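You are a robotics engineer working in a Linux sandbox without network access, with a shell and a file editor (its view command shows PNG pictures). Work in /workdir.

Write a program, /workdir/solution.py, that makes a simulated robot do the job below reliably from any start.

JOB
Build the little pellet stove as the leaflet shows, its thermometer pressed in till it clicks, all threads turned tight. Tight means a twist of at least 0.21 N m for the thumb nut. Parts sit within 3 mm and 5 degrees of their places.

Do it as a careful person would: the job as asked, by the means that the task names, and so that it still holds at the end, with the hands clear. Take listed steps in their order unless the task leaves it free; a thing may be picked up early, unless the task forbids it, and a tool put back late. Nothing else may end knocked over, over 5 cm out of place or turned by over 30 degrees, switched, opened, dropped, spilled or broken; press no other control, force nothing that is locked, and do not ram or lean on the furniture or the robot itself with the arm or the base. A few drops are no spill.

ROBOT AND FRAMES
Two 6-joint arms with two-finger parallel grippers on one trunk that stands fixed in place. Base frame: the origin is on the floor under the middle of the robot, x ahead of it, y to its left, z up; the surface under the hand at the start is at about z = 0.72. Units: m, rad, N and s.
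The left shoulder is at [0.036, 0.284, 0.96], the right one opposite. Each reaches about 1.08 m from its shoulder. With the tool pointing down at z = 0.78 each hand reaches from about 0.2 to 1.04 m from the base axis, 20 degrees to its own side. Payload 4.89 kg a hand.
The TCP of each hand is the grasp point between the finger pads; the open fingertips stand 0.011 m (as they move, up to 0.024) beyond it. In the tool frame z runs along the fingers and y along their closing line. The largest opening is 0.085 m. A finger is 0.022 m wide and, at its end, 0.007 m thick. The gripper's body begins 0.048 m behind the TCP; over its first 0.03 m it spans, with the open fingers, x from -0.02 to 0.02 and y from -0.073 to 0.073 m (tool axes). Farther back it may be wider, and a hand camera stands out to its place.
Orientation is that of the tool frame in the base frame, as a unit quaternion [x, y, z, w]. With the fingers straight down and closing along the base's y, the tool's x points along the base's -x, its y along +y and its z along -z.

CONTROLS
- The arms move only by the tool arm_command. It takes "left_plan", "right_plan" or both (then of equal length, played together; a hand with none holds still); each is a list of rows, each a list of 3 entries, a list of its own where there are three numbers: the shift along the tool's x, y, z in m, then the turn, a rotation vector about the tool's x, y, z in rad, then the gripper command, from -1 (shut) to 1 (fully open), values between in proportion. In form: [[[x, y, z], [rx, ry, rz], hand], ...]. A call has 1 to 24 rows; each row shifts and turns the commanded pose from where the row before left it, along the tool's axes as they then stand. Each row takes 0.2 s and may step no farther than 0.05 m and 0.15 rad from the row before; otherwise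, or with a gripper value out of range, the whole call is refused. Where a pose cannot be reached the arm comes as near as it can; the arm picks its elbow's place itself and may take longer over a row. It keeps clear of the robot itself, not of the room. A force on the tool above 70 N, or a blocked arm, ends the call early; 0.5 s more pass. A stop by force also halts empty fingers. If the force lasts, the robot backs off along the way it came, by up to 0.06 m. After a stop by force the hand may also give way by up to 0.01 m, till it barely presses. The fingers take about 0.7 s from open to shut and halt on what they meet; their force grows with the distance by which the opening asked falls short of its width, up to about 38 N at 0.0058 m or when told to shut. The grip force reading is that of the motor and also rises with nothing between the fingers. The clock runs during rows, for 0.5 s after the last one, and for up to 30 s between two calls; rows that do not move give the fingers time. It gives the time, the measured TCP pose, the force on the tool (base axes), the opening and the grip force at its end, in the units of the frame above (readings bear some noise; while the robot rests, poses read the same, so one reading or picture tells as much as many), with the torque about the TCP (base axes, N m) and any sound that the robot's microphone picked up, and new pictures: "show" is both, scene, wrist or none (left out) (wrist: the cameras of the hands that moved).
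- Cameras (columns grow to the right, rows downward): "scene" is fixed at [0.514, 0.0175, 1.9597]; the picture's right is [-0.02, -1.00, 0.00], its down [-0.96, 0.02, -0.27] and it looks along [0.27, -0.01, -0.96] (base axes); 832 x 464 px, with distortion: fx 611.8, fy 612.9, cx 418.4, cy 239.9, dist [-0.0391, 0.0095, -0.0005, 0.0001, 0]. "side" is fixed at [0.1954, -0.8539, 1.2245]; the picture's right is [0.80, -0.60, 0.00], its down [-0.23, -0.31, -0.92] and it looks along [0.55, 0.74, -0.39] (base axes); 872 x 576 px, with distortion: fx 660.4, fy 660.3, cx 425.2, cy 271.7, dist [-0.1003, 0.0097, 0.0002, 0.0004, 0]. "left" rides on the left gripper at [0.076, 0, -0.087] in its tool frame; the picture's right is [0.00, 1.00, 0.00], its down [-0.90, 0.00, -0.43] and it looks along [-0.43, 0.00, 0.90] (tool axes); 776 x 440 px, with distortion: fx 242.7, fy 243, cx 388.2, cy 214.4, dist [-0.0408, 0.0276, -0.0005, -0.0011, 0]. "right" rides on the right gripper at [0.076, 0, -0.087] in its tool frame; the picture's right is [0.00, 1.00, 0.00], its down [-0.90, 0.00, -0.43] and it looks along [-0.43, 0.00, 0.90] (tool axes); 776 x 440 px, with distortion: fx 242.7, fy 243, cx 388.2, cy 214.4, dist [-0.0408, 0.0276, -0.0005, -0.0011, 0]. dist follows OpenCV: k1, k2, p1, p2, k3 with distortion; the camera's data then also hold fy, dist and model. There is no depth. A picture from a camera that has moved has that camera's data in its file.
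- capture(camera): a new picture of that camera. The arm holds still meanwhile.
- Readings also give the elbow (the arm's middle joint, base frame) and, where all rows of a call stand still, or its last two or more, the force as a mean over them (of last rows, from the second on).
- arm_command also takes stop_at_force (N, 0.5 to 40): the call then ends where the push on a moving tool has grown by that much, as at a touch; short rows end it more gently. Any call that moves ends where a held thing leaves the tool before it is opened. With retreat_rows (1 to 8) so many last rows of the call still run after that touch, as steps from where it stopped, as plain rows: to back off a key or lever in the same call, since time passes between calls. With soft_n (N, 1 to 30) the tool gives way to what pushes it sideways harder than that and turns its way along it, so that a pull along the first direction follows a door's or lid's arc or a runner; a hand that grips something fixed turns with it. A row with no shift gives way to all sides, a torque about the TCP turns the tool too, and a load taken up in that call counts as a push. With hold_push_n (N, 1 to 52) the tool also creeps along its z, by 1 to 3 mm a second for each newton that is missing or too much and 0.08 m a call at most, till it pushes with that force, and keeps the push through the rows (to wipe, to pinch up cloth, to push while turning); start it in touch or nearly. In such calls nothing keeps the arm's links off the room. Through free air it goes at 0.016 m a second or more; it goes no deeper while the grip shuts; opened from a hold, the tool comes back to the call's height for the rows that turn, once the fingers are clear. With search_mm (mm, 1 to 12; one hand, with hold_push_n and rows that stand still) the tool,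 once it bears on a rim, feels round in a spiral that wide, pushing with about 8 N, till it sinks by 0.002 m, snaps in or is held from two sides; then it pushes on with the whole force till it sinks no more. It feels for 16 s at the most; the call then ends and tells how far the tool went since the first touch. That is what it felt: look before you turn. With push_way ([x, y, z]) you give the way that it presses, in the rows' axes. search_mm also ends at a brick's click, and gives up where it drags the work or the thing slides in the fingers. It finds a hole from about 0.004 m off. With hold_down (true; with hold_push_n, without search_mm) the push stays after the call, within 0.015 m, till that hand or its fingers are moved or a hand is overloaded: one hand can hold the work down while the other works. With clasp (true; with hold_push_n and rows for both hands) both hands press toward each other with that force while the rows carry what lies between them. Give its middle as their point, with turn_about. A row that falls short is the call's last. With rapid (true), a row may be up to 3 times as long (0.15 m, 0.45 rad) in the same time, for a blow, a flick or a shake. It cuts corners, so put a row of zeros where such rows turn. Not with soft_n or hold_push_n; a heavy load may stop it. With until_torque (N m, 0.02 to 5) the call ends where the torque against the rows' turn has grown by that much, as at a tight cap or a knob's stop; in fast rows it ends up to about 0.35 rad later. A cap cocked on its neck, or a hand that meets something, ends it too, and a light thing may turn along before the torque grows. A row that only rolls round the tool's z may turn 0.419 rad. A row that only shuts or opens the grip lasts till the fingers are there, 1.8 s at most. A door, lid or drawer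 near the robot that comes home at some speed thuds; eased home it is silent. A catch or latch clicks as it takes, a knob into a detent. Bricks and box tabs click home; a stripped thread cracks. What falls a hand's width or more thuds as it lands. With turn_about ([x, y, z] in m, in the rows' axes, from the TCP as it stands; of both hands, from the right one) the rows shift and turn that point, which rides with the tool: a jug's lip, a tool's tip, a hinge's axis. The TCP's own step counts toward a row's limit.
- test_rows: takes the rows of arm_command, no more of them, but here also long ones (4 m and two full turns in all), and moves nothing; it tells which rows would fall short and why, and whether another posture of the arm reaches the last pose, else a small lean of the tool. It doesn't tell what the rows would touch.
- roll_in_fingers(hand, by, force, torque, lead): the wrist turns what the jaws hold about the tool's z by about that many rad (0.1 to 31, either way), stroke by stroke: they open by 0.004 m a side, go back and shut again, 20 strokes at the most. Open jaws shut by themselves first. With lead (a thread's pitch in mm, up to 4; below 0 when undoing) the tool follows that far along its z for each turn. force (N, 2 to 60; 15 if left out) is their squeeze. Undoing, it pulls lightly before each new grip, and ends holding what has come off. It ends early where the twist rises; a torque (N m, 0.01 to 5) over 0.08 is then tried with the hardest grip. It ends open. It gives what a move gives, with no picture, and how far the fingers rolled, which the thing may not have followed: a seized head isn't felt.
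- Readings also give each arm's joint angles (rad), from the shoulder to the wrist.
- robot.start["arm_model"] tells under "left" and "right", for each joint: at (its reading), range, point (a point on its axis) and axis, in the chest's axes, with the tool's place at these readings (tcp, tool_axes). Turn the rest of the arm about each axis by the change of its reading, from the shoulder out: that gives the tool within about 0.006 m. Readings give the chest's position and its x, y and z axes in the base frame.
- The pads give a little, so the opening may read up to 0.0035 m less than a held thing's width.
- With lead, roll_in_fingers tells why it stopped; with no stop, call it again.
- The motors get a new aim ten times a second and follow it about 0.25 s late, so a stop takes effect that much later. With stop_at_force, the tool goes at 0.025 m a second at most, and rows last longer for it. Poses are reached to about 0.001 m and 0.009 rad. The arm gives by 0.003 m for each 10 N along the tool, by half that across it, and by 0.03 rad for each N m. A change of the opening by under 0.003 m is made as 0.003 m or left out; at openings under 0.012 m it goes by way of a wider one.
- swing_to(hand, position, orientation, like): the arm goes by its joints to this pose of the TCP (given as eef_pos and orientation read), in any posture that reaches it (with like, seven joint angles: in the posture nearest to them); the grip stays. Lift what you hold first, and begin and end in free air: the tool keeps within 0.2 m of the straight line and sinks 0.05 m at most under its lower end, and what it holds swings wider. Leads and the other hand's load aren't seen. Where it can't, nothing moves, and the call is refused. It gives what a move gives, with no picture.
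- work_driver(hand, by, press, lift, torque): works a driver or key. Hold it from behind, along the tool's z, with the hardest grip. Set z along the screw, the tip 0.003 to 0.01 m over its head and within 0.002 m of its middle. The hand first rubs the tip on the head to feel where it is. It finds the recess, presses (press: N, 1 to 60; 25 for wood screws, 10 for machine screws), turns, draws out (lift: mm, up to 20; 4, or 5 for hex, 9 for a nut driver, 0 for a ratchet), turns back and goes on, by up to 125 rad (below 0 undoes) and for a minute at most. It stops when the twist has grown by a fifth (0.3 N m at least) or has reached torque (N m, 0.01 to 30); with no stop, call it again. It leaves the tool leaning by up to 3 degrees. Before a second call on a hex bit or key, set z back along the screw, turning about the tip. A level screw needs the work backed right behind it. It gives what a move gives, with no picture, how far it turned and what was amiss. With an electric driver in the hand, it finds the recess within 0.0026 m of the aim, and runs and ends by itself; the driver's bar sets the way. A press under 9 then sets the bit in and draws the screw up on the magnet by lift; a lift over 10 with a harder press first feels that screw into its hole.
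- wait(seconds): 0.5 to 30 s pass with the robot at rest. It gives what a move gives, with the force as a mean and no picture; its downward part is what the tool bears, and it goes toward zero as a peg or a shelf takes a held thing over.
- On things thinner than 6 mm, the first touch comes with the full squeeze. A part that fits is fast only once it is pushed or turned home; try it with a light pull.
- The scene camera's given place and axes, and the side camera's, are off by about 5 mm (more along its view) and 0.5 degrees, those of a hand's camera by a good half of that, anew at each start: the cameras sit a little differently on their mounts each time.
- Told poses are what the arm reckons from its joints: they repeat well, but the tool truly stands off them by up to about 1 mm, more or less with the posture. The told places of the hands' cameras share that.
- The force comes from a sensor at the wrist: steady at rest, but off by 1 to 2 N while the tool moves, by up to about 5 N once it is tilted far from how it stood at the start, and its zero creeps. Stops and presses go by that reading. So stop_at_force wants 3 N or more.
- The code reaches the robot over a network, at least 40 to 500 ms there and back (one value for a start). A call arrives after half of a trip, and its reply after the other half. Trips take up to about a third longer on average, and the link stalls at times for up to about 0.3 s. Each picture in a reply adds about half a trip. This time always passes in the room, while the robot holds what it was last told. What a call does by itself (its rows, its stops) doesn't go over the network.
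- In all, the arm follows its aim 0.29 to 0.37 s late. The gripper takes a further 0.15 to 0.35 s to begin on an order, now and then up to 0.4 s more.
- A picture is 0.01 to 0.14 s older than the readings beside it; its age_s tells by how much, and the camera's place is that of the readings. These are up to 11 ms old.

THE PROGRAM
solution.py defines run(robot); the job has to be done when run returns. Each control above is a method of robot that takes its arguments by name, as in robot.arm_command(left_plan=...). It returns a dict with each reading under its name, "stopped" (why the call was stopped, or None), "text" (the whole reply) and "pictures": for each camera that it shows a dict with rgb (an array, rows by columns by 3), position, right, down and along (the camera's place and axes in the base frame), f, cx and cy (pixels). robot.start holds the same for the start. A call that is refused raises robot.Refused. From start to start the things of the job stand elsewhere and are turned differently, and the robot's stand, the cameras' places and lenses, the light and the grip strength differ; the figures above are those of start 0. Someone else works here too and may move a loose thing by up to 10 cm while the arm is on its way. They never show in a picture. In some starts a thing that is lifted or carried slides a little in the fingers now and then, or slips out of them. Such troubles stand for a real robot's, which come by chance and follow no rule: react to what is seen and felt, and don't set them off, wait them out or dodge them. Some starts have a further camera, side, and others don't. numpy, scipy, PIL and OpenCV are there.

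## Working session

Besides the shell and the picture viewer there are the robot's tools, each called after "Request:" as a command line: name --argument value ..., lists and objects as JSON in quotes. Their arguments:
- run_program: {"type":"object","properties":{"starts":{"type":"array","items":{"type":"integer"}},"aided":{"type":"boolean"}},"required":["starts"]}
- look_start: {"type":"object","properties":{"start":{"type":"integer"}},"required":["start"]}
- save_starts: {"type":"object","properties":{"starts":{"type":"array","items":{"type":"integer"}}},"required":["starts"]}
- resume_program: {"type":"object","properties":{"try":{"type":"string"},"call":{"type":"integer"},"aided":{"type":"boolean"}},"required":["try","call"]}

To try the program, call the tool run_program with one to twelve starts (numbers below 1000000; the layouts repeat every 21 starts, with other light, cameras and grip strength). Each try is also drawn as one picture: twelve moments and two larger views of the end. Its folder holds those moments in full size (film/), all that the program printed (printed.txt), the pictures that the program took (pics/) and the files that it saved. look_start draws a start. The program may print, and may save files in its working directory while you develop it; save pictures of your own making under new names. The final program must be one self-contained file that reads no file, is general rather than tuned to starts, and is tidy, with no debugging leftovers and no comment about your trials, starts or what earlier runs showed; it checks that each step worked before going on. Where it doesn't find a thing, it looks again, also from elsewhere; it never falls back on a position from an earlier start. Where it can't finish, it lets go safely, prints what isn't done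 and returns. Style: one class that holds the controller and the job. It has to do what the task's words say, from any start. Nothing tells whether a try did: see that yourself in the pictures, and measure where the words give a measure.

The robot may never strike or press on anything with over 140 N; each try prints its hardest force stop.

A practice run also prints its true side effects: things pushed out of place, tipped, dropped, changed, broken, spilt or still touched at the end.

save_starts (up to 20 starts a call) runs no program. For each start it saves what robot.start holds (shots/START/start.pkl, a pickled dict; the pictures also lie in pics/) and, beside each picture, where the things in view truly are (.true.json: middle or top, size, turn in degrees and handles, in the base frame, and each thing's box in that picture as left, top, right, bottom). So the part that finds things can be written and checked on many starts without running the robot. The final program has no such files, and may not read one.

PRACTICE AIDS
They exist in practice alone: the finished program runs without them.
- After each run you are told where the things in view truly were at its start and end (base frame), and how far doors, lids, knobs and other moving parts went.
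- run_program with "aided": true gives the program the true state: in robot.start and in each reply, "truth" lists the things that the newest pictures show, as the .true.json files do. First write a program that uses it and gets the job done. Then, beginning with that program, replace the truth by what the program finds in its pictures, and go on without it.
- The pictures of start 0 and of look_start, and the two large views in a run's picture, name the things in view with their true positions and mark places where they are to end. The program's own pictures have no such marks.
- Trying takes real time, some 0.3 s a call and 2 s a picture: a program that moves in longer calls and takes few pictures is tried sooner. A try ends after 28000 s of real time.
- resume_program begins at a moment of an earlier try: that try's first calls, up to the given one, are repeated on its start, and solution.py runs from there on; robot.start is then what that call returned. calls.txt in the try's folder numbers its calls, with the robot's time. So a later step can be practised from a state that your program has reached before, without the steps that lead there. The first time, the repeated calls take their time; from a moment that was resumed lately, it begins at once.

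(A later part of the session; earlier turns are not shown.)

```bash
cd /workdir && cat src/c_vision.py src/d_control.py
```

```text
# ---------------------------------------------------------------- pictures

def camera_pose(view):
    """Where the camera stood: its told place with the correction found for its mount."""
    return view.told @ view.mount.fix


def project(view, points):
    """The pixels of points that are given in the camera's frame."""
    x, y = (points[:, :2] / np.maximum(points[:, 2:], 1e-3)).T
    k1, k2, p1, p2, k3 = view.dist
    r2 = np.minimum(x * x + y * y, view.widest)
    gain = 1 + r2 * (k1 + r2 * (k2 + r2 * k3))
    return np.c_[x * gain + 2 * p1 * x * y + p2 * (r2 + 2 * x * x),
                 y * gain + 2 * p2 * x * y + p1 * (r2 + 2 * y * y)] * view.focal + view.centre


def make_view(picture, mount, hands):
    """A picture with its camera's data, and the hands (model, pose) that may hide things in it."""
    u, _, vt = np.linalg.svd(np.array([picture['right'], picture['down'], picture['along']], float).T)
    told = frame(picture['position'])
    told[:3, :3] = u @ vt
    image = cv2.GaussianBlur(np.asarray(picture['rgb'], np.float32), (0, 0), 0.7)
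    focal = np.array([picture['f'], picture.get('fy', picture['f'])])
    centre = np.array([picture['cx'], picture['cy']])
    return Record(image=image + 12, told=told, mount=mount, hands=hands, focal=focal, centre=centre, grey=None,
                  dist=np.array(picture.get('dist', np.zeros(5)), float), widest=1.2 * np.sum((centre / focal) ** 2))


def sample(image, pixels):
    """The picture's values at these pixels, an array of any shape by two."""
    listed = pixels.reshape(len(pixels), -1, 2).astype(np.float32)
    values = cv2.remap(image, listed, None, cv2.INTER_LINEAR, borderMode=cv2.BORDER_REPLICATE)
    return values.reshape(*pixels.shape[:-1], -1)


def shades(view, points):
    """The logarithms of the picture's colours at these points (base frame), an array of any shape by three."""
    pixels = project(view, carry(inverse(camera_pose(view)), points.reshape(-1, 3)))
    return np.log(sample(view.image, pixels.reshape(*points.shape[:-1], 2)))


def commonest(shade):
    """The middle of the densest cluster among these shades."""
    spots = np.c_[shade[:, [0, 2]] - shade[:, 1:2], shade.mean(1) / 5]
    near = size(spots[:, None] - spots[None]) < 0.045
    return np.median(shade[near[near.sum(1).argmax()]], 0)


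def likeness(view, shade, paint, upward):
    """How much these shades look like a paint (0 to 1) on a face whose normal points so far upward."""
    paint = np.where((paint == SHEET) & (upward > 0.5), STEEL, paint)
    red, green, blue = np.moveaxis(shade - view.grey, -1, 0)
    colour = np.stack([red - green, blue - green, (red + green + blue) / 3 + 0.35 * (upward < 0.5)], -1)
    spread = COLOURS[paint, 3:] + np.multiply.outer(upward < 0.5, (0.03, 0.03, 0.12))
    return np.exp(-0.5 * np.mean(((colour - COLOURS[paint, :3]) / spread) ** 2, -1))


def in_sight(view, points, others=(), border=4):
    """Which points (base frame) lie in the picture, hidden neither by a hand nor by the other things."""
    camera = camera_pose(view)
    local = carry(inverse(camera), points)
    pixels = project(view, local)
    rows, columns = view.image.shape[:2]
    seen = (local[:, 2] > 0.03) & np.all((pixels > border) & (pixels < (columns - border, rows - border)), 1)
    for shape, pose in (*view.hands, *others):
        if seen.any():
            eye = carry(inverse(pose), camera[:3, 3])
            rays = carry(inverse(pose), points[seen]) - eye
            seen[seen] = trace(shape, eye, unit(rays))[0] > size(rays) - 0.002
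    return seen


def facing_edges(shape, pose, eye):
    """The model's edge points that show from the eye, with their tangents and the directions across them.

    Each also has the sign of the contrast expected across it (0: unknown), a weight that is low for bare steel, which
    mirrors what is round it, and tells whether the paint changes there.
    """
    eye = carry(inverse(pose), eye)
    points, tangents = outline_points(shape, eye)
    reach = size(points - eye)
    across = np.cross(unit(points - eye), tangents)
    slant = size(across)
    across = unit(across)
    (d0, n0, p0), (d1, n1, p1) = (trace(shape, eye, unit(points + across * side - eye)) for side in (-2e-4, 2e-4))
    nearer = np.minimum(d0, d1)
    bold = (p0 != p1) | np.isinf(d0 + d1)
    shows = bold | (abs(d0.clip(0, 9) - d1.clip(0, 9)) > 0.004) | (np.sum(n0 * n1, 1) < 0.9)
    keep = (nearer - reach < 0.003) & (reach - nearer < 0.0045) & (slant > 0.25) & shows
    tones = [np.where(np.isfinite(d), TONES[p] + 0.5 * (n @ pose[2, :3] - 1), 0.0)
             for d, n, p in ((d0, n0, p0), (d1, n1, p1))]
    contrast = np.nan_to_num(tones[1] - tones[0])
    weight = np.where(((p0 == STEEL) | np.isinf(d0)) & ((p1 == STEEL) | np.isinf(d1)), 0.3, 1.0)
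    return [values[keep] for values in (points, tangents, across, np.sign(contrast) * (abs(contrast) > 0.3), weight, bold)]


def facing_surface(shape, pose, eye, count=400):
    """Points spread over the side of the model that shows from the eye, with their paints and how they face up."""
    eye = carry(inverse(pose), eye)
    rays = unit(np.random.default_rng(0).uniform(shape.low, shape.high, (count, 3)) - eye)
    depths, normals, paints = trace(shape, eye, rays)
    hit = np.isfinite(depths)
    return eye + rays[hit] * depths[hit, None], paints[hit], normals[hit] @ pose[2, :3]


def visible_edges(view, shape, pose, others=()):
    """Those facing edges that lie in the view and that nothing hides."""
    *facing, _ = facing_edges(shape, pose, camera_pose(view)[:3, 3])
    seen = in_sight(view, carry(pose, facing[0]), others)
    points, tangents, across, sign, weight = (values[seen] for values in facing)
    return Record(view=view, points=points, tangents=tangents, across=across, sign=sign, weight=weight,
                  part=seen.sum() / max(1, len(seen)))


def edge_pixels(edges, pose, camera=None):
    """Where the edge points fall in their view, and the unit normals of the edges there."""
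    local = inverse(camera_pose(edges.view) if camera is None else camera) @ pose
    pixels, ahead, aside = (project(edges.view, carry(local, edges.points + 1e-4 * way))
                            for way in (0, edges.tangents, edges.across))
    normals = unit(ahead - pixels)[:, ::-1] * (1, -1)
    return pixels, normals * np.sign(np.sum(normals * (aside - pixels), 1))[:, None]


def edge_profiles(edges, pixels, normals, reach):
    """How strongly the picture shows the expected edge at each half pixel along each normal."""
    steps = np.arange(-reach - 1, reach + 1.1, 0.5)
    lines = pixels[:, None] + steps[:, None] * normals[:, None]
    along = normals[:, None, ::-1] * (1, -1)
    values = sum(sample(edges.view.image, lines + k * along) for k in (-1.5, 0, 1.5)) / 3
    level = cv2.blur(values, (21, 1), borderType=cv2.BORDER_REFLECT)
    slope = (values[:, 2:] - values[:, :-2]) / level[:, 1:-1]
    grey = slope.mean(2)
    colour = (size(slope - grey[..., None]) - 0.012).clip(0)
    grey = np.where(edges.sign[:, None] == 0, abs(grey), (grey * edges.sign[:, None]).clip(0))
    return steps[1:-1], np.hypot(grey, colour)


def match_edges(edges, pose, reach):
    """For each edge point the pixel of the best edge near it, its normal, how clear it is (0 to 1) and the profile."""
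    pixels, normals = edge_pixels(edges, pose)
    steps, strength = edge_profiles(edges, pixels, normals, reach)
    before, middle, after = strength[:, :-2], strength[:, 1:-1], strength[:, 2:]
    clear = np.where((middle >= before) & (middle > after), middle ** 2 / (middle ** 2 + FAINT ** 2), 0)
    best = np.argmax(clear * middle ** 0.25 * np.exp(-0.7 * (steps[1:-1] / reach) ** 2), 1)
    before, middle, after, clear = (v[np.arange(len(best)), best] for v in (before, middle, after, clear))
    offset = steps[1:-1][best] + (0.25 * (before - after) / np.minimum(before - 2 * middle + after, -1e-9)).clip(-1, 1)
    return pixels + normals * offset[:, None], normals, clear, strength


def best_jump(strength, slopes, spread, reach):
    """The step that brings most edge points onto edges, found by breeding ever finer trial steps from the best ones."""
    widths = np.linalg.cholesky(np.linalg.inv(slopes.T @ slopes / len(slopes) * (3 / reach) ** 2 + np.diag(spread ** -2.0)))
    random = np.random.default_rng(0)
    few = random.permutation(len(slopes))[:400]
    merit, slopes = (strength / (strength + 4 * FAINT))[few], slopes[few]
    trials = np.zeros((1, len(spread)))
    for count, scale, keep in ((2000, 1.5, 40), (1000, 0.6, 25), (700, 0.35, 12), (400, 0.2, 1)):
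        changes = random.normal(size=(count, len(spread))) * random.uniform(0, scale, (count, 1)) @ widths.T
        trials = np.vstack([trials, np.resize(trials, changes.shape) + changes])
        places = np.rint(2 * (trials @ slopes.T + reach)).astype(int).clip(0, merit.shape[1] - 1)
        scores = merit[np.arange(len(few)), places].mean(1) - 0.003 * np.sum((trials / spread) ** 2, 1)
        trials = trials[np.argsort(-scores)[:keep]]
    return trials[0]


def fit(views, shape, pose, slack, others=(), reaches=(5, 2.5, 1.5), calibrate=False, pivot=None):
    """Moves the model till its edges lie on those of the pictures.

    slack is how far it may shift and turn along the axes of pivot (left out: level axes at its own origin). With
    calibrate the cameras' mounts are corrected too. Gives the pose and the share of the edge points that were found.
    """
    pivot = frame(pose[:3, 3], Z * yaw_of(pose)) if pivot is None else pivot
    mounts = list({id(v.mount): v.mount for v in views}.values()) if calibrate else []
    spread = np.concatenate([slack] + [m.slack for m in mounts])
    free = np.flatnonzero(spread)
    start, state, share = inverse(pivot) @ pose, np.zeros(len(spread)), 0.0
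    for k, mount in enumerate(mounts, 1):
        state[6 * k:6 * k + 6] = *mount.fix[:3, 3], *turn_of(mount.fix)

    def apply(values):
        for k, mount in enumerate(mounts, 1):
            mount.fix = frame(*values[6 * k:6 * k + 6].reshape(2, 3))
        return pivot @ frame(values[:3], values[3:6]) @ start

    def misses(values):
        moved = apply(values)
        return np.concatenate([np.sum((project(e.view, carry(inverse(camera_pose(e.view)) @ moved, e.points))
                                       - found) * normals, 1) for e, (found, normals, *_) in zip(all_edges, matches)])

    for reach in reaches:
        all_edges = [e for e in (visible_edges(v, shape, pose, others) for v in views) if len(e.points) > 5]
        if not all_edges:
            return pose, 0.0
        matches = [match_edges(e, pose, reach) for e in all_edges]
        weight = np.concatenate([e.weight for e in all_edges])
        clear = np.concatenate([m[2] for m in matches]) * weight / weight.mean()
        miss = misses(state)
        slopes = np.array([(misses(state + 1e-5 * np.eye(len(state))[k]) - miss) / 1e-5 for k in free]).T
        step, trust = np.zeros(len(free)), min(1.0, 40 * len(matches) / len(miss))
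        if reach > 3.5:
            step = best_jump(np.vstack([m[3] for m in matches]), slopes, spread[free], reach)
        else:
            for _ in range(6):
                weights = trust * clear / (1 + ((miss + slopes @ step) / (0.35 * reach)) ** 2) ** 2
                step = -np.linalg.solve((slopes.T * weights) @ slopes + np.diag(spread[free] ** -2.0),
                                        (slopes.T * weights) @ miss + state[free] / spread[free] ** 2)
        state[free] += step
        pose = apply(state)
        share = float(np.mean(clear * (abs(miss + slopes @ step) < 1.0)))
    return pose, share


def colour_match(views, shape, pose, others=()):
    """How well the model's paints agree with the pictures (0 to 1)."""
    likes = [[]]
    for view in views:
        points, paints, upward = facing_surface(shape, pose, camera_pose(view)[:3, 3])
        points = carry(pose, points)
        likes.append(likeness(view, shades(view, points), paints, upward)[in_sight(view, points, others)])
    likes = np.concatenate(likes)
    return likes.sum() / max(1, len(likes))


def read_needle(view, pose):
    """The thermometer's pose, turned about its stem so that it has the needle where the picture shows it."""
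    angles = np.radians(np.arange(360))
    spokes = np.insert(direction(angles).T[:, None] * np.linspace(0.004, 0.01, 7)[:, None], 2, 0.037, 2)
    shade = shades(view, carry(pose, spokes))
    redness = (0.5 * shade[..., 0] - shade[..., 1]).mean(1)
    redness = sum(np.roll(redness, k) * (7 - abs(k)) for k in range(-6, 7)) / 49
    if redness.max() - np.median(redness) < 0.04:
        return pose
    return pose @ frame(turn=Z * (angles[redness.argmax()] - NEEDLE))


def propose(view, shape, rest, angles, area, half):
    """Poses of a model that lies on the table as rest says, turned by one of the angles: the likeliest first.

    The search covers half[0] by half[1] to either side of the pose area. The picture is laid flat at the heights of
    the model's points, and each of them votes with the edge or the colour that it finds there.
    """
    radius = size(carry(rest, shape.points)[:, :2]).max()
    cell = max(0.0025, radius / 30)
    rim = int(radius / cell) + 2
    xs, ys = (np.arange(-int(h / cell) - rim, int(h / cell) + rim + 1) * cell for h in half)
    ground = carry(area, np.stack(np.meshgrid(xs, ys, 0.0, indexing='ij'), -1)[:, :, 0])
    inner = ground[rim:-rim, rim:-rim]
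    eye = camera_pose(view)[:3, 3]

    @cache
    def layer(level):
        points = ground + Z * level
        coarse = in_sight(view, points[::4, ::4].reshape(-1, 3)).reshape(points[::4, ::4].shape[:2])
        shade = shades(view, points)
        slopes = [cv2.Sobel(shade, cv2.CV_32F, dx, 1 - dx) / 8 for dx in (0, 1)]
        return shade, slopes, coarse.repeat(4, 0).repeat(4, 1)[:len(xs), :len(ys)]

    @cache
    def edge_cue(level, sector):
        _, (along_x, along_y), seen = layer(level)
        cos, sin = np.cos(sector * np.pi / 12), np.sin(sector * np.pi / 12)
        strength = (size(along_y * cos - along_x * sin) - 1.5 * size(along_x * cos + along_y * sin)).clip(0)
        return np.where(seen, strength / (strength + 0.06), 0.15).astype(np.float32)

    @cache
    def paint_cue(level, paint, upward):
        shade, _, seen = layer(level)
        return np.where(seen, likeness(view, shade, paint, upward), 0.3).astype(np.float32)

    def votes(points, cue, *keys):
        total = np.zeros(inner.shape[:2], np.float32)
        chosen = np.linspace(0, len(points) - 1, min(60, len(points))).astype(int)
        for k in chosen:
            row, column = np.rint(points[k, :2] / cell).astype(int) + rim
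            level = round(points[k, 2] / 2 / cell) * 2 * cell
            total += cue(level, *(key[k] for key in keys))[row:row + len(total), column:column + total.shape[1]]
        return total / max(1, len(chosen))

    scores = []
    for angle in angles:
        lying = frame(turn=Z * angle) @ rest
        points, tangents, *_, bold = facing_edges(shape, area @ lying, eye)
        tangents = tangents @ lying[:3, :3].T
        level = bold & (abs(tangents[:, 2]) < 0.4)
        sectors = np.rint(np.arctan2(tangents[level, 1], tangents[level, 0]) * 12 / np.pi).astype(int) % 12
        surface, paints, upward = facing_surface(shape, area @ lying, eye)
        scores.append(votes(carry(lying, points[level]), edge_cue, sectors)
                      * votes(carry(lying, surface), paint_cue, paints, upward > 0.5))
    best, turns = np.max(scores, 0), np.argmax(scores, 0)
    while best.max() > 0.1:
        row, column = np.unravel_index(best.argmax(), best.shape)
        yield area @ frame((xs[row + rim], ys[column + rim], 0), Z * angles[turns[row, column]]) @ rest
        best[size(inner - inner[row, column]) < 0.02] = 0


# ---------------------------------------------------------------- the robot at work

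FAST, CARRYING, NEAR, FEELING, CREEPING = 0.045, 0.03, 0.012, 0.003, 0.001  # lengths of a row
STILL = [0, 0, 0]
SENSOR_BACK = 0.14  # about a point so far behind the TCP the moment reads with the least noise


class StoveBuilder:
    """The controller and the job. One hand works at a time; a setback in a step is raised as a RuntimeError."""

    def __init__(self, robot):
        self.robot = robot
        self.hand = 'left'
        self.load = self.in_hand = self.held_width = self.turn = self.errand = None
        self.opening = dict.fromkeys(SIDES, WIDEST)
        self.mounts = {camera: Record(fix=np.eye(4), slack=np.repeat((shift, turn), 3)) for camera, shift, turn
                       in (('left', 0.003, 0.005), ('right', 0.003, 0.005), ('scene', 0.006, 0.009))}
        self.things, self.done = [], []
        self.table = self.base = self.home = self.places = None
        self.note(robot.start)
        self.middle = (self.tools['left'][:3, 3] + self.tools['right'][:3, 3]) / 2
        self.rests = {hand: self.rest_pose(hand, bearing(hand, self.tools[hand][:3, 3])[0]) for hand in SIDES}

    # ------------------------------------------------------------ moving

    @property
    def tool(self):
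        return self.tools[self.hand]

    def note(self, reply):
        """Keeps the readings of a reply."""
        self.reply = reply
        self.tools = {hand: frame(reply[f'{hand}_eef_pos'], Rotation.from_quat(reply[f'{hand}_orientation']).as_rotvec())
                      for hand in SIDES}
        self.width = reply[f'{self.hand}_gripper_width']
        self.force = np.array(reply[f'{self.hand}_contact_force'])
        self.moment = np.array(reply[f'{self.hand}_moment'])
        if self.load:
            self.load.pose = self.tool @ self.in_hand

    def grip_command(self):
        return 2 * self.opening[self.hand] / WIDEST - 1

    def play(self, rows, **options):
        """Plays rows on the working hand. Tells why it was stopped, if it was."""
        for first in range(0, len(rows), 24):
            self.note(self.robot.arm_command(**{f'{self.hand}_plan': rows[first:first + 24]}, **options))
            if self.load and (self.width < self.held_width - 0.0025 or 'left the tool' in self.reply['text']):
                lost, self.load = self.load, None
                lost.known = False
                raise RuntimeError(f'the {lost.name} slipped out of the fingers')
            if self.reply['stopped']:
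                return self.reply['stopped']
        return None

    def stand(self, rows=2, **options):
        return self.play([[STILL, STILL, self.grip_command()]] * rows, **options)

    def move(self, goal, step=NEAR, **options):
        """Goes straight to the goal. Tells why it was stopped, if it was."""
        return self.play(rows_along([self.tool, goal], step, self.grip_command()), **options)

    def nudge(self, *shifts, turn=STILL):
        """Makes these small steps (base axes), and then stands still for a steady reading."""
        rows = [[(shift @ self.tool[:3, :3]).tolist(), list(turn), self.grip_command()] for shift in shifts]
        self.play(rows + [[STILL, STILL, self.grip_command()]] * 3)

    def settle(self, goal):
        """Brings the load to the goal as nearly as the arm's steps of a millimetre allow."""
        if self.move(goal @ inverse(self.in_hand), 0.005, stop_at_force=6):
            return
        for _ in range(2):
            shift = np.round((goal - self.load.pose)[:3, 3] / 0.00105) * MM * (1, 1, 0)
            turn = turn_of(inverse(self.tool) @ goal @ inverse(self.in_hand))
            turn *= abs(turn) > 0.006
            if shift.any() or turn.any():
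                self.nudge(shift, turn=turn.tolist())
        LOG('    miss', POSE(inverse(goal) @ self.load.pose)) #D

    def set_fingers(self, opening):
        self.opening[self.hand] = min(WIDEST, opening)
        self.stand(1)

    def release(self, opening):
        self.load = None
        self.set_fingers(opening)

    def clearance(self, hand, poses, opening, load=None, in_hand=None, without=()):
        """The least gap between the arm, with its load, and all else in these poses; -1 if one is out of reach."""
        points = gripper(round(opening, 3)).points
        if load:
            points = np.vstack([points, carry(in_hand, load.shape.points[::2])])
        arms = [arm_balls(hand, pose) for pose in poses]
        if any(arm is None for arm in arms):
            return -1.0
        balls = np.vstack(arms + [np.c_[carry(pose, points), np.zeros(len(points))] for pose in poses])
        other = 'left' if hand == 'right' else 'right'
        idle = np.vstack([arm_balls(other, self.rests[other]), (*self.rests[other][:3, 3], 0.075), (0, 0, 0.9, 0.17)])
        outer = np.vstack([arm[9:] for arm in arms] + [(*pose[:3, 3], 0.075) for pose in poses])
        gap = np.min(size(outer[:, None, :3] - idle[:, :3]) - outer[:, 3:] - idle[:, 3])
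        for shape, pose in self.scenery(load, *without) + self.room():
            local = carry(inverse(pose), balls[:, :3])
            near = np.max(np.maximum(shape.low - local, local - shape.high), 1) < balls[:, 3] + 0.04
            if near.any():
                gap = min(gap, np.min(distance(shape, local[near]) - balls[near, 3]))
        return min(gap, 0.04)

    def route(self, goal):
        """Poses along a clear way to the goal. An empty hand keeps well up; a load stays low and off other things."""
        hand, opening, start = self.hand, max(self.width, self.opening[self.hand]), self.tool
        gap = partial(self.clearance, hand, opening=opening, load=self.load, in_hand=self.in_hand)
        needs = [min(0.01, gap([end])) - 0.003 for end in (start, goal)]
        if apart(start, goal) < 0.04 and angle_between(start, goal) < 0.4 and gap(line(start, goal)) > min(needs):
            return line(start, goal)
        rims = HAND_BALLS[:, None, :3] + HAND_BALLS[:, None, 3:] * np.array([X, -X, Y, -Y, Z])
        carried = carry(self.in_hand, self.load.shape.points) if self.load else np.zeros((1, 3))
        hanging = np.vstack([carried, gripper(round(opening, 3)).points[::2], *rims])
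        floor, slope = (TABLE, 1.5) if self.load else (TABLE + 0.11, 0.5)
        ground = relief(self.scenery(self.load), 0.02 if self.load else 0.035)

        def way(laps, spare, bulge):
            poses = np.array([drawn_in(hand, shifted(pose, Z * (max(start[2, 3], goal[2, 3]) - pose[2, 3])))
                              for pose in arc(hand, start, goal, laps, bulge)])
            places = poses[:, :3, 3]
            offsets = hanging @ poses[:, :3, :3].transpose(0, 2, 1)
            under = ground(places[:, None] + offsets).clip(floor)
            levels = np.max(under + spare - offsets[..., 2], 1)
            levels[[0, -1]] = np.maximum(levels[[0, -1]], (start[2, 3], goal[2, 3]))
            gone = np.cumsum(size(np.diff(places, axis=0, prepend=places[:1])))
            levels = cv2.dilate(levels, np.ones(3)).ravel()
            places[:, 2] = np.max(levels - slope * abs(gone[:, None] - gone), 1)
            risk = places[:, 2] - TABLE + 0.1 * (under[:, :len(carried)].max(1) > floor + 0.005)
            if self.load:
                risk += np.any(abs(carry(inverse(self.table), places)[:, :2]) > np.subtract(TABLE_HALF, 0.05), 1)
            return np.diff(gone) @ (0.05 + risk[1:]), poses

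        bulges = [np.zeros(2)] + [length * direction(k * np.pi / 4) for length in (0.07, 0.15, 0.25) for k in range(8)]
        for spare, laps in product((0.02, 0.07, 0.14), windings(hand, start, goal)):
            ways = (way(laps, spare, bulge) for bulge in bulges)
            for _, poses in sorted(ways, key=lambda way: way[0]) if self.load else ways:
                across = [drawn_in(hand, pose) for pose in poses]
                up, down = line(start, across[0]), line(across[-1], goal)
                if gap(up) > needs[0] and gap(down) > needs[1] and all(
                        gap(half) > min(0.012, gap(half[:1]) - 0.003)
                        for half in (across[:len(across) // 2], across[:len(across) // 2 - 1:-1])):
                    return up + across + down
        raise RuntimeError('there is no clear way')

    def travel(self, goal):
        if self.play(rows_along(self.route(goal), CARRYING if self.load else FAST, self.grip_command())):
            raise RuntimeError('the arm was stopped on its way')
        if size((goal - self.tool)[:3, 3]) > 0.02 or angle_between(goal, self.tool) > 0.15:
            raise RuntimeError('the arm did not get where it was sent')

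    @staticmethod
    def rest_pose(hand, heading):
        return flat(*shoulder(hand)[:2], heading, 1.08) @ frame(X * 0.29, Z * 0.45 * SIDES[hand]) @ DOWN

    def rest(self):
        """Takes the working hand out of the way."""
        self.opening[self.hand] = WIDEST if self.width > 0.06 else self.opening[self.hand]
        if size(self.tool[:3, 3] - self.rests[self.hand][:3, 3]) > 0.02:
            self.travel(self.rests[self.hand])

    def use(self, hand):
        if hand != self.hand:
            self.rest()
            self.hand = hand
            self.note(self.reply)

    # ------------------------------------------------------------ looking

    def view_of(self, camera, picture):
        hands = [camera] if camera in SIDES else SIDES
        view = make_view(picture, self.mounts[camera], [
            (gripper(round(min(WIDEST, self.reply[f'{hand}_gripper_width']), 3)), self.tools[hand]) for hand in hands])
        area, half = (flat(*self.middle[:2]), (0.3, 0.3)) if self.table is None else (self.table, TABLE_HALF)
        eye = camera_pose(view)
        rays = np.c_[np.random.default_rng(0).uniform(-1, 1, (1200, 2)) * view.centre / view.focal, np.ones(1200)] @ eye[:3, :3].T
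        ground = eye[:3, 3] + rays * (TABLE - eye[2, 3]) / rays[:, 2:]
        ground = ground[in_sight(view, ground)]
        bare = np.all(abs(carry(inverse(area), ground)[:, :2]) < half, 1) & in_sight(view, ground, self.scenery() + self.room())
        view.grey = commonest(shades(view, ground[bare] if bare.sum() > 20 else ground))
        SNAP(self, camera, view) #D
        return view

    def look(self):
        """A picture of the working hand's camera, taken at rest."""
        self.stand(show='wrist')
        return self.view_of(self.hand, self.reply['pictures'][self.hand])

    def overview(self):
        self.rest()
        return self.view_of('scene', self.robot.capture(camera='scene')['pictures']['scene'])

    def scenery(self, *without):
        """The models and poses of the known things, which may hide others."""
        return [(t.shape, t.pose) for t in self.things if t.known and not among(t, without)]

    def room(self):
        return [] if self.table is None else [(ROOM, self.table)]
```

```bash
cd /workdir && cat src/e_find.py src/z_dev.py; cat build.py tmp/z1.py
```

```text
    def hands_for(self, point):
        return sorted(SIDES, key=lambda hand: bearing(hand, point)[1] - 0.1 * (hand == self.hand))

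    def look_at(self, point, reach, hands=None, roll=0.0):
        """Brings a hand's camera to this distance from the point and takes a picture; None if no hand can."""
        hands = hands or self.hands_for(point)
        for lean, hand, turn in product(np.radians(np.arange(0, 61, 15)), hands, (0, 0.5, -0.5)):
            heading = bearing(hand, point)[0] + 0.15 * SIDES[hand] + turn
            pose = frame(turn=Z * heading) @ frame(turn=Y * -lean) @ frame(turn=Z * roll) @ DOWN
            pose[:3, 3] = point - pose[:3, :3] @ (LENS + reach * np.array([-0.17, 0, 0.985]))
            if self.clearance(hand, [pose], WIDEST) > 0.025:
                self.use(hand)
                self.opening[hand] = WIDEST
                self.travel(pose)
                return self.look()
        return None

    def look_across(self, tool):
        """A picture of what lies under this pose of the tool with the hand turned well aside, if there is room for that."""
        for lift, roll in product((0.02, 0.06, 0.11), (1.4, 0.9)):
            poses = [shifted(tool @ frame(turn=Z * roll * side), Z * lift) for side in (1, -1)]
            poses = [pose for pose in poses if self.clearance(self.hand, [pose], self.opening[self.hand]) > 0.015]
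            if poses:
                self.travel(min(poses, key=lambda pose: posture(self.hand, pose).strain))
                return [self.look()]
        return []

    def rate(self, thing, views, pose, freely=False):
        """Fits a loose thing to the views from this pose on, at its height and tilt or else freely.

        Gives the pose and how surely the thing is there (0 to 1).
        """
        spins = thing.name in ROUND and lean_of(pose) < 0.3
        sways = thing.name in PLATE_PLACES and not has_fallen(pose)
        slack, pivot, others = (0.01, 0.01, 0.0003, 0, 0.05 * sways, 0 if spins else 0.06), None, self.scenery(thing)
        if freely:
            slack, pivot = (0.008, 0.008, 0.008, 0.15, 0.15, 0 if spins else 0.1), frame(middle_of(thing.shape, pose))
        elif has_fallen(pose):
            slack, pivot = (0.01, 0.01, 0.0003, 0, 0, 0 if spins else 0.15), frame(middle_of(thing.shape, pose))
        found, share = fit(views, thing.shape, pose, slack, others, (14, 8) * freely + (10, 5, 2.5, 1.5)[freely:], pivot=pivot)
        shown = max(visible_edges(view, thing.shape, found, others).part for view in views)
        sureness = share * colour_match(views, thing.shape, found, others) * min(1.0, shown / 0.35)
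        if thing.name == 'thermometer' and views[-1].mount is not self.mounts['scene'] and not has_fallen(pose):
            found = read_needle(views[-1], found)
        return found if freely else shifted(found, Z * (pose[2, 3] - found[2, 3])), sureness

    def is_vacant(self, thing, pose):
        """Whether no other known thing is where this one would be. Only what stands on the table needs the room above."""
        if thing.name == 'nut' and self.done and size(self.misfit(STEPS[len(self.done)], pose)[0][:2]) < 0.003:
            return True
        if tilt_of(pose) > 0.1 or not on_table(thing.shape, pose):
            middle = middle_of(thing.shape, pose)
            core = middle + np.multiply.outer((0.3, 0.6), carry(pose, thing.shape.points[::3]) - middle).reshape(-1, 3)
            return all(np.mean(distance(shape, carry(inverse(place), core)) < -0.001) < 0.25
                       for shape, place in self.scenery(thing) + self.room())
        own = footprint(thing.shape, [pose], 0)
        others = [footprint(shape, [place], 0) for shape, place in self.scenery(thing) if on_table(shape, place)]
        return all(overlap(own, other) < 0.3 * min(cv2.contourArea(own), cv2.contourArea(other)) for other in others)

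    def proposals(self, thing, view, rest, area, half, swing=np.pi):
        """Vacant poses in an area of the view for a thing that lies as rest says, turned by swing at most."""
        sides = LIKE_SIDES.get(thing.name, 1) if lean_of(rest) < 0.3 else 1
        pitch = 0.2 if thing.name in ROUND else 0.07
        steps = round(min(swing, np.pi / sides) / pitch) if sides < 24 else 0
        proposed = propose(view, thing.shape, rest, np.arange(-steps, steps + 1) * pitch, area, half)
        return (pose for pose in islice(proposed, 60) if self.is_vacant(thing, pose))

    def find(self, thing, view, area, half, rests=(np.eye(4),), swing=np.pi, guesses=(), enough=0.4):
        """Searches an area of the view for a thing, turned by swing at most. Tells whether it is there."""
        poses = list(guesses)
        for rest in rests:
            poses += islice(self.proposals(thing, view, rest, area, half, swing), 3)
        if rests and swing == np.pi and thing.name in ('base', 'hood', 'full rack'):
            poses += [pose @ frame(turn=Z * np.pi) for pose in poses[:3]]
        rated = [self.rate(thing, [view], pose) for pose in poses]
        pose, sureness = max((r for r in rated if self.is_vacant(thing, r[0])), key=lambda r: r[1], default=(None, 0))
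        LOG(f'  find {thing.name} {sureness:.2f} of', np.round([r[1] for r in rated], 2), POSE(pose), TRUE(thing.name, pose)) #D
        found = sureness > enough * (0.8 if thing.name in ('base', 'hopper') else 1)
        if found:
            thing.pose, thing.known = pose, True
        return found

    def find_near(self, thing, view):
        """Finds a thing at or near its last place, and brings the places of its neighbours up to date."""
        area = ground_of(thing.pose)
        rests = [inverse(area) @ thing.pose]
        found = (self.find(thing, view, area, (0, 0), (), guesses=[thing.pose], enough=0.27 if has_fallen(thing.pose) else 0.55)
                 or self.find(thing, view, area, (0.025, 0.025), rests, 0.15, enough=0.65)
                 or self.find(thing, view, area, (0.13, 0.13), rests, guesses=[thing.pose]))
        for other in self.things:
            if not among(other, (thing, self.base, self.load)) and other.known and apart(other.pose, area) < 0.2:
                pose, sureness = self.rate(other, [view], other.pose)
                other.pose = pose if sureness > 0.55 else other.pose
        return found

    def sightings(self, thing, view, area, half, heaped=True):
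        """Where a lost thing may lie in an area of the view, any way up, also on other things: (pose, sureness), best first."""
        ground = relief(self.scenery(thing), 0.005)
        grid = carry(area, [(x, y, 0) for x in np.linspace(-1, 1, 41) * half[0] for y in np.linspace(-1, 1, 41) * half[1]])
        levels, counts = np.unique(np.rint((ground(grid) - TABLE) / 0.011) * 0.011, return_counts=True)
        falls = FALLS.get(thing.name, [np.eye(4)])
        poses = [thing.taken_at] + [self.seat_of(step) for step in STEPS[len(self.done):][:1] if step.name == thing.name]
        for rest in falls:
            poses += islice(self.proposals(thing, view, rest, area, half), 2)
        for level, rest in product([levels[k] for k in np.argsort(-counts)[:5] if levels[k] and counts[k] > 25 and heaped], falls[:3]):
            poses += islice((pose for pose in self.proposals(thing, view, rest, shifted(area, Z * level), half)
                             if np.mean(abs(ground(carry(pose, thing.shape.points)) - TABLE - level) < 0.012) > 0.25), 2)
        rated = (self.rate(thing, [view], pose) for pose in poses)
        return sorted((r for r in rated if self.is_vacant(thing, r[0])), key=lambda r: -r[1])

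    def inspect(self, thing, spot):
        """Looks closely round a spot, and from three sides at what looks like the thing. Gives its pose and the sureness."""
        reach = 0.16 + 0.7 * size(thing.shape.high - thing.shape.low)
        view = self.look_at(spot, max(0.25, reach))
        seen = view and self.sightings(thing, view, flat(*spot[:2]), (0.15, 0.15))
        LOG('  glance', *['%.2f/%d/%s' % (s, np.degrees(tilt_of(p)), (middle_of(thing.shape, p) * 1e3).round()) for p, s in (seen or [])[:4]]) #D
        if not seen or seen[0][1] < 0.22:
            return None, 0.0
        middle = middle_of(thing.shape, seen[0][0])
        aims = (middle + np.append(0.3 * reach * direction(bearing(self.hand, middle)[0] + turn), 0) for turn in (1.3, -1.3, np.pi))
        views = list(filter(None, (self.look_at(aim, 0.8 * reach) for aim in aims))) or [view]
        seen = seen[:3] + self.sightings(thing, views[-1], flat(*middle[:2]), (0.04, 0.04))[:6]
        rated = [self.rate(thing, views, pose) for pose, _ in seen]
        likeliest = max(rated, key=lambda r: r[1])[0]
        ground = flat(*middle_of(thing.shape, likeliest)[:2], yaw_of(likeliest), lowest(thing.shape, likeliest))
        for rest, turn in product(FALLS.get(thing.name, []), np.arange(12) * np.pi / 6):
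            if thing.name in ROUND and lean_of(rest) > 0.3:
                rated.append(self.rate(thing, views, ground @ frame(turn=Z * turn) @ rest))
        best = max(sureness for _, sureness in rated)
        for pose, _ in sorted(rated, key=lambda r: -r[1])[:6] if thing.name in STAGES else ():
            askew, sureness = self.rate(thing, views, pose, freely=True)
            if lowest(thing.shape, askew) > TABLE - 0.003 and sureness > best + 0.09 * on_table(thing.shape, askew):
                rated.append((askew, sureness))
        LOG('  inspect', *['%.2f/%d/%d' % (s, np.degrees(tilt_of(p)), (lowest(thing.shape, p) - TABLE) * 1e3) for p, s in sorted(rated, key=lambda r: -r[1])[:10]]) #D
        pose, sureness = max((r for r in rated if self.is_vacant(thing, r[0])), key=lambda r: r[1], default=(None, 0.0))
        LOG('  inspected', thing.name, round(sureness, 2), POSE(pose), 'tilt', None if pose is None else round(np.degrees(tilt_of(pose))), TRUE(thing.name, pose)) #D
        return pose, sureness

    def search(self, thing):
        """Looks for a thing where it last was, then all over the table from above, then with the hands' cameras."""
        LOG('search', thing.name) #D
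        area, half = (flat(*self.middle[:2]), (0.6, 0.6)) if self.table is None else (self.table, TABLE_HALF)
        thing.known, last = False, np.append(middle_of(thing.shape, thing.pose)[:2], TABLE + 0.02)

        def spots():
            yield last
            view = self.overview()
            seen = self.sightings(thing, view, area, half, heaped=False)
            LOG('  overview', *['%.2f/%d/%s' % (s, np.degrees(tilt_of(p)), (middle_of(thing.shape, p) * 1e3).round()) for p, s in seen[:6]]) #D
            yield from (middle_of(thing.shape, pose) for pose, sureness in seen if sureness > 0.2)
            grid = carry(area, [(x, y, 0.02) for x in (-0.28, -0.03, 0.22) for y in np.linspace(-0.48, 0.48, 5)])
            yield from sorted(grid, key=lambda spot: size(spot - last))

        visited, pose, sureness = [], None, 0.0
        for spot in spots():
            if all(size(spot - other) > 0.06 for other in visited):
                visited.append(spot)
                pose, sureness = max((pose, sureness), self.inspect(thing, spot), key=lambda r: r[1])
                if sureness > 0.38:
                    break
        if sureness < 0.28:
            raise RuntimeError(f'the {thing.name} is nowhere to be seen')
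        thing.pose, thing.known = pose, True

    def add(self, name, pose=None):
        known, pose = pose is not None, flat(*self.middle[:2]) if pose is None else pose
        thing = Record(name=name, shape=SHAPES[name], known=known, pose=pose, taken_at=pose)
        self.things.append(thing)
        return thing

    def find_table(self, view):
        """Fits the table's outline round the base, and picks resting places for the hands that keep off the wall."""
        self.table, share = fit([view], TOP, ground_of(self.base.pose), (0.01, 0.01, 0, 0, 0, 0.01), self.scenery())
        LOG('table', POSE(inverse(self.base.pose) @ self.table), round(share, 2)) #D
        for hand in SIDES:
            poses = (self.rest_pose(hand, heading * SIDES[hand]) for heading in np.arange(-0.3, -1.2, -0.15))
            self.rests[hand] = next((p for p in poses if self.clearance(hand, [p], WIDEST) > 0.035), self.rests[hand])

    def survey(self):
        """Finds the base, the table and all the parts."""
        self.things = []
        for hand in SIDES:
            self.use(hand)
            self.rest()
        view = self.overview()
        self.base = self.add('base')
        if not self.find(self.base, view, flat(*self.middle[:2]), (0.6, 0.6)):
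            self.search(self.base)
        self.find_table(view)
        for hand in SIDES:
            self.hand = hand
            self.note(self.reply)
            self.rest()
        seen = self.base.pose
        self.find_base()
        view.mount.fix = inverse(view.told) @ self.base.pose @ inverse(seen) @ camera_pose(view)
        fit([view], self.base.shape, self.base.pose, np.zeros(6), reaches=(3, 2, 1.5), calibrate=True)
        self.find_table(view)
        view = self.overview()
        missing = []
        for name in ('hood', 'full rack', *['brick'] * 4, 'grate', 'hopper', 'nut', 'nut', 'stand', 'lid', 'thermometer',
                     'cowl', 'chimney'):
            if not self.find(self.add(name), view, self.table, TABLE_HALF):
                missing.append(self.things[-1])
        for thing in missing:
            self.search(thing)
        rack = self.named('full rack')[0]
        rack.name, rack.shape = 'rack', SHAPES['rack']
        for name, place in PLATE_PLACES.items():
            self.add(name, rack.pose @ place)
        self.calibrate()
        self.home, self.places = self.base.pose, (self.base.pose,) * 2

    def named(self, name):
        return [thing for thing in self.things if thing.name == name]

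    def find_base(self, hands=None, reaches=(0.27, 0.33, 0.39)):
        """Looks at the base from near by and finds its pose. Gives the view."""
        for reach in reaches:
            view = self.look_at(carry(self.base.pose, Z * self.base.shape.high[2] / 2), reach, hands)
            if view and self.find_near(self.base, view):
                return view
        raise RuntimeError('the base does not show where it should be')

    def calibrate(self):
        """Finds how the hands' cameras truly sit, from pictures of the base with each hand turned to all sides."""
        base = self.base
        for hand in self.hands_for(base.pose[:3, 3])[::-1]:
            views = [self.look_at(carry(base.pose, Z * 0.03), reach, [hand], roll)
                     for reach, roll in ((0.2, 1.9), (0.3, 0.6), (0.2, -0.6), (0.27, -1.9))]
            views = [view for view in views if view]
            if len(views) < 3:
                continue
            mount, before, results = self.mounts[hand], self.mounts[hand].fix, []
            for depth in (0, -0.007, 0.007, -0.013, 0.013):
                mount.fix = before @ frame(Z * depth)
                pose, share = fit(views, base.shape, base.pose, (0.01, 0.01, 0, 0, 0, 0.05), self.scenery(base),
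                                  (14, 10, 6, 3, 2, 1.5, 1.5), calibrate=True)
                LOG('calibrated', hand, len(views), round(share, 2), POSE(mount.fix), POSE(pose)) #D
                results.append((share, pose, mount.fix))
                if share > 0.62:
                    break
            share, pose, fix = max(results, key=lambda result: result[0])
            if share < 0.45:
                mount.fix = before
                raise RuntimeError('the pictures of the base do not agree')
            base.pose, mount.fix = pose, fix


import pickle, time, os, json
np.set_printoptions(precision=3, suppress=True, linewidth=200)
DEV = Record(robot=None, calls=0, truth=[], t0=time.time(), log=None)
NAMES = {'fire brick': 'brick', 'flame guard': 'guard', 'stove front': 'front', 'fire grate': 'grate', 'stove hood': 'hood', 'chimney pipe': 'chimney', 'rain cowl': 'cowl', 'pellet hopper': 'hopper', 'hopper lid': 'lid', 'thumb nut': 'nut', 'stove thermometer': 'thermometer', 'thermometer block': 'stand'}
def LOG(*a):
    if DEV.log is None: DEV.log = open('log.txt', 'a', buffering=1)
    print(f'[{DEV.calls}]', *a, file=DEV.log)
def POSE(p):
    return '-' if p is None else '(%.1f %.1f %.1f | %.2f %.2f %.2f)' % (*(p[:3, 3] * 1e3), *np.degrees(turn_of(p)))
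def TRUE(name, pose):
    c = [t for t in DEV.truth if NAMES.get(t['name']) == name]
    if not c or pose is None: return ''
    sh = SHAPES[name]; mid = carry(pose, (sh.low + sh.high) / 2 + Z * 0.005 * (name == 'cowl'))
    t = min(c, key=lambda t: size(mid - t['centre']))
    return 'err %s tilt %s yaw %s' % (((mid - t['centre']) * 1e3).round(1), t['tilt'], t['yaw'])
class Counting:
    def __init__(s, r): s.r = r; s.Refused = r.Refused; s.start = r.start; DEV.truth = r.start.get('truth', [])
    def __getattr__(s, n):
        f = getattr(s.r, n)
        def g(**k):
            DEV.calls += 1; out = f(**k); DEV.truth = out.get('truth') or DEV.truth
            if n != 'capture' and (out.get('stopped') or 'sound' in out.get('text', '').lower() or n != 'arm_command'):
                LOG('   *', n, {a: b for a, b in k.items() if 'plan' not in a}, out.get('stopped'), [l for l in out['text'].splitlines() if not l.startswith(('left_', 'right_', 'chest', 'time'))][:4])
            return out
        return g
def SNAP(b, camera, view):
    os.makedirs('snaps', exist_ok=True); name = f'snaps/{DEV.calls:04d}'
    cv2.imwrite(name + '.png', (view.image - 12)[..., ::-1].clip(0, 255).astype('u1'))
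    pickle.dump(dict(view={k: v for k, v in vars(view).items() if k not in ('image', 'hands')}, camera=camera, hand=b.hand, tools=b.tools, width=b.width, done=len(b.done), in_hand=b.in_hand,
                     things=[(t.name, t.pose, t.known, t is b.load) for t in b.things], truth=DEV.truth, table=b.table), open(name + '.pkl', 'wb'))
def SAVE(b, tag):
    d = {k: v for k, v in b.__dict__.items() if k not in ('robot', 'reply', 'survey', 'draw_near')}
    pickle.dump((DEV.calls, d), open(f'state_{DEV.calls}.pkl', 'wb')); LOG('== checkpoint', tag, 't', b.reply['time'], 'real', round(time.time() - DEV.t0))
def LOAD(robot, path, cls=None):
    b = (cls or StoveBuilder)(Counting(robot)); DEV.calls, d = pickle.load(open(path, 'rb')); b.__dict__.update(d); b.note(robot.start)
    for t in b.things: t.shape = SHAPES[t.name]; t.taken_at = getattr(t, 'taken_at', t.pose)
    if b.home is not None: b.survey = lambda: None
    if b.done: b.draw_near = lambda: None
    b.done = STEPS[:len(b.done)]
    if b.base: b.base.shape = model(BASE + [moved(s, st.place[:3, 3]) for st in b.done for s in SHAPES[st.name].solids], 5)
    return b
import sys,glob,re
src=''.join(open(f).read() for f in sorted(glob.glob('/workdir/src/[a-y]*.py')))
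if sys.argv[1:]==['final']:
    out=''.join(l for l in src.splitlines(True) if not l.rstrip().endswith('#D'))
else:
    out=src+open('/workdir/src/z_dev.py').read()+'\n'+(open(sys.argv[1]).read() if sys.argv[1:] else '')
open('/workdir/solution.py','w').write(out); compile(out,'solution.py','exec'); print(len(out.splitlines()),'lines')
def run(robot):
    StoveBuilder(Counting(robot)).work()
```

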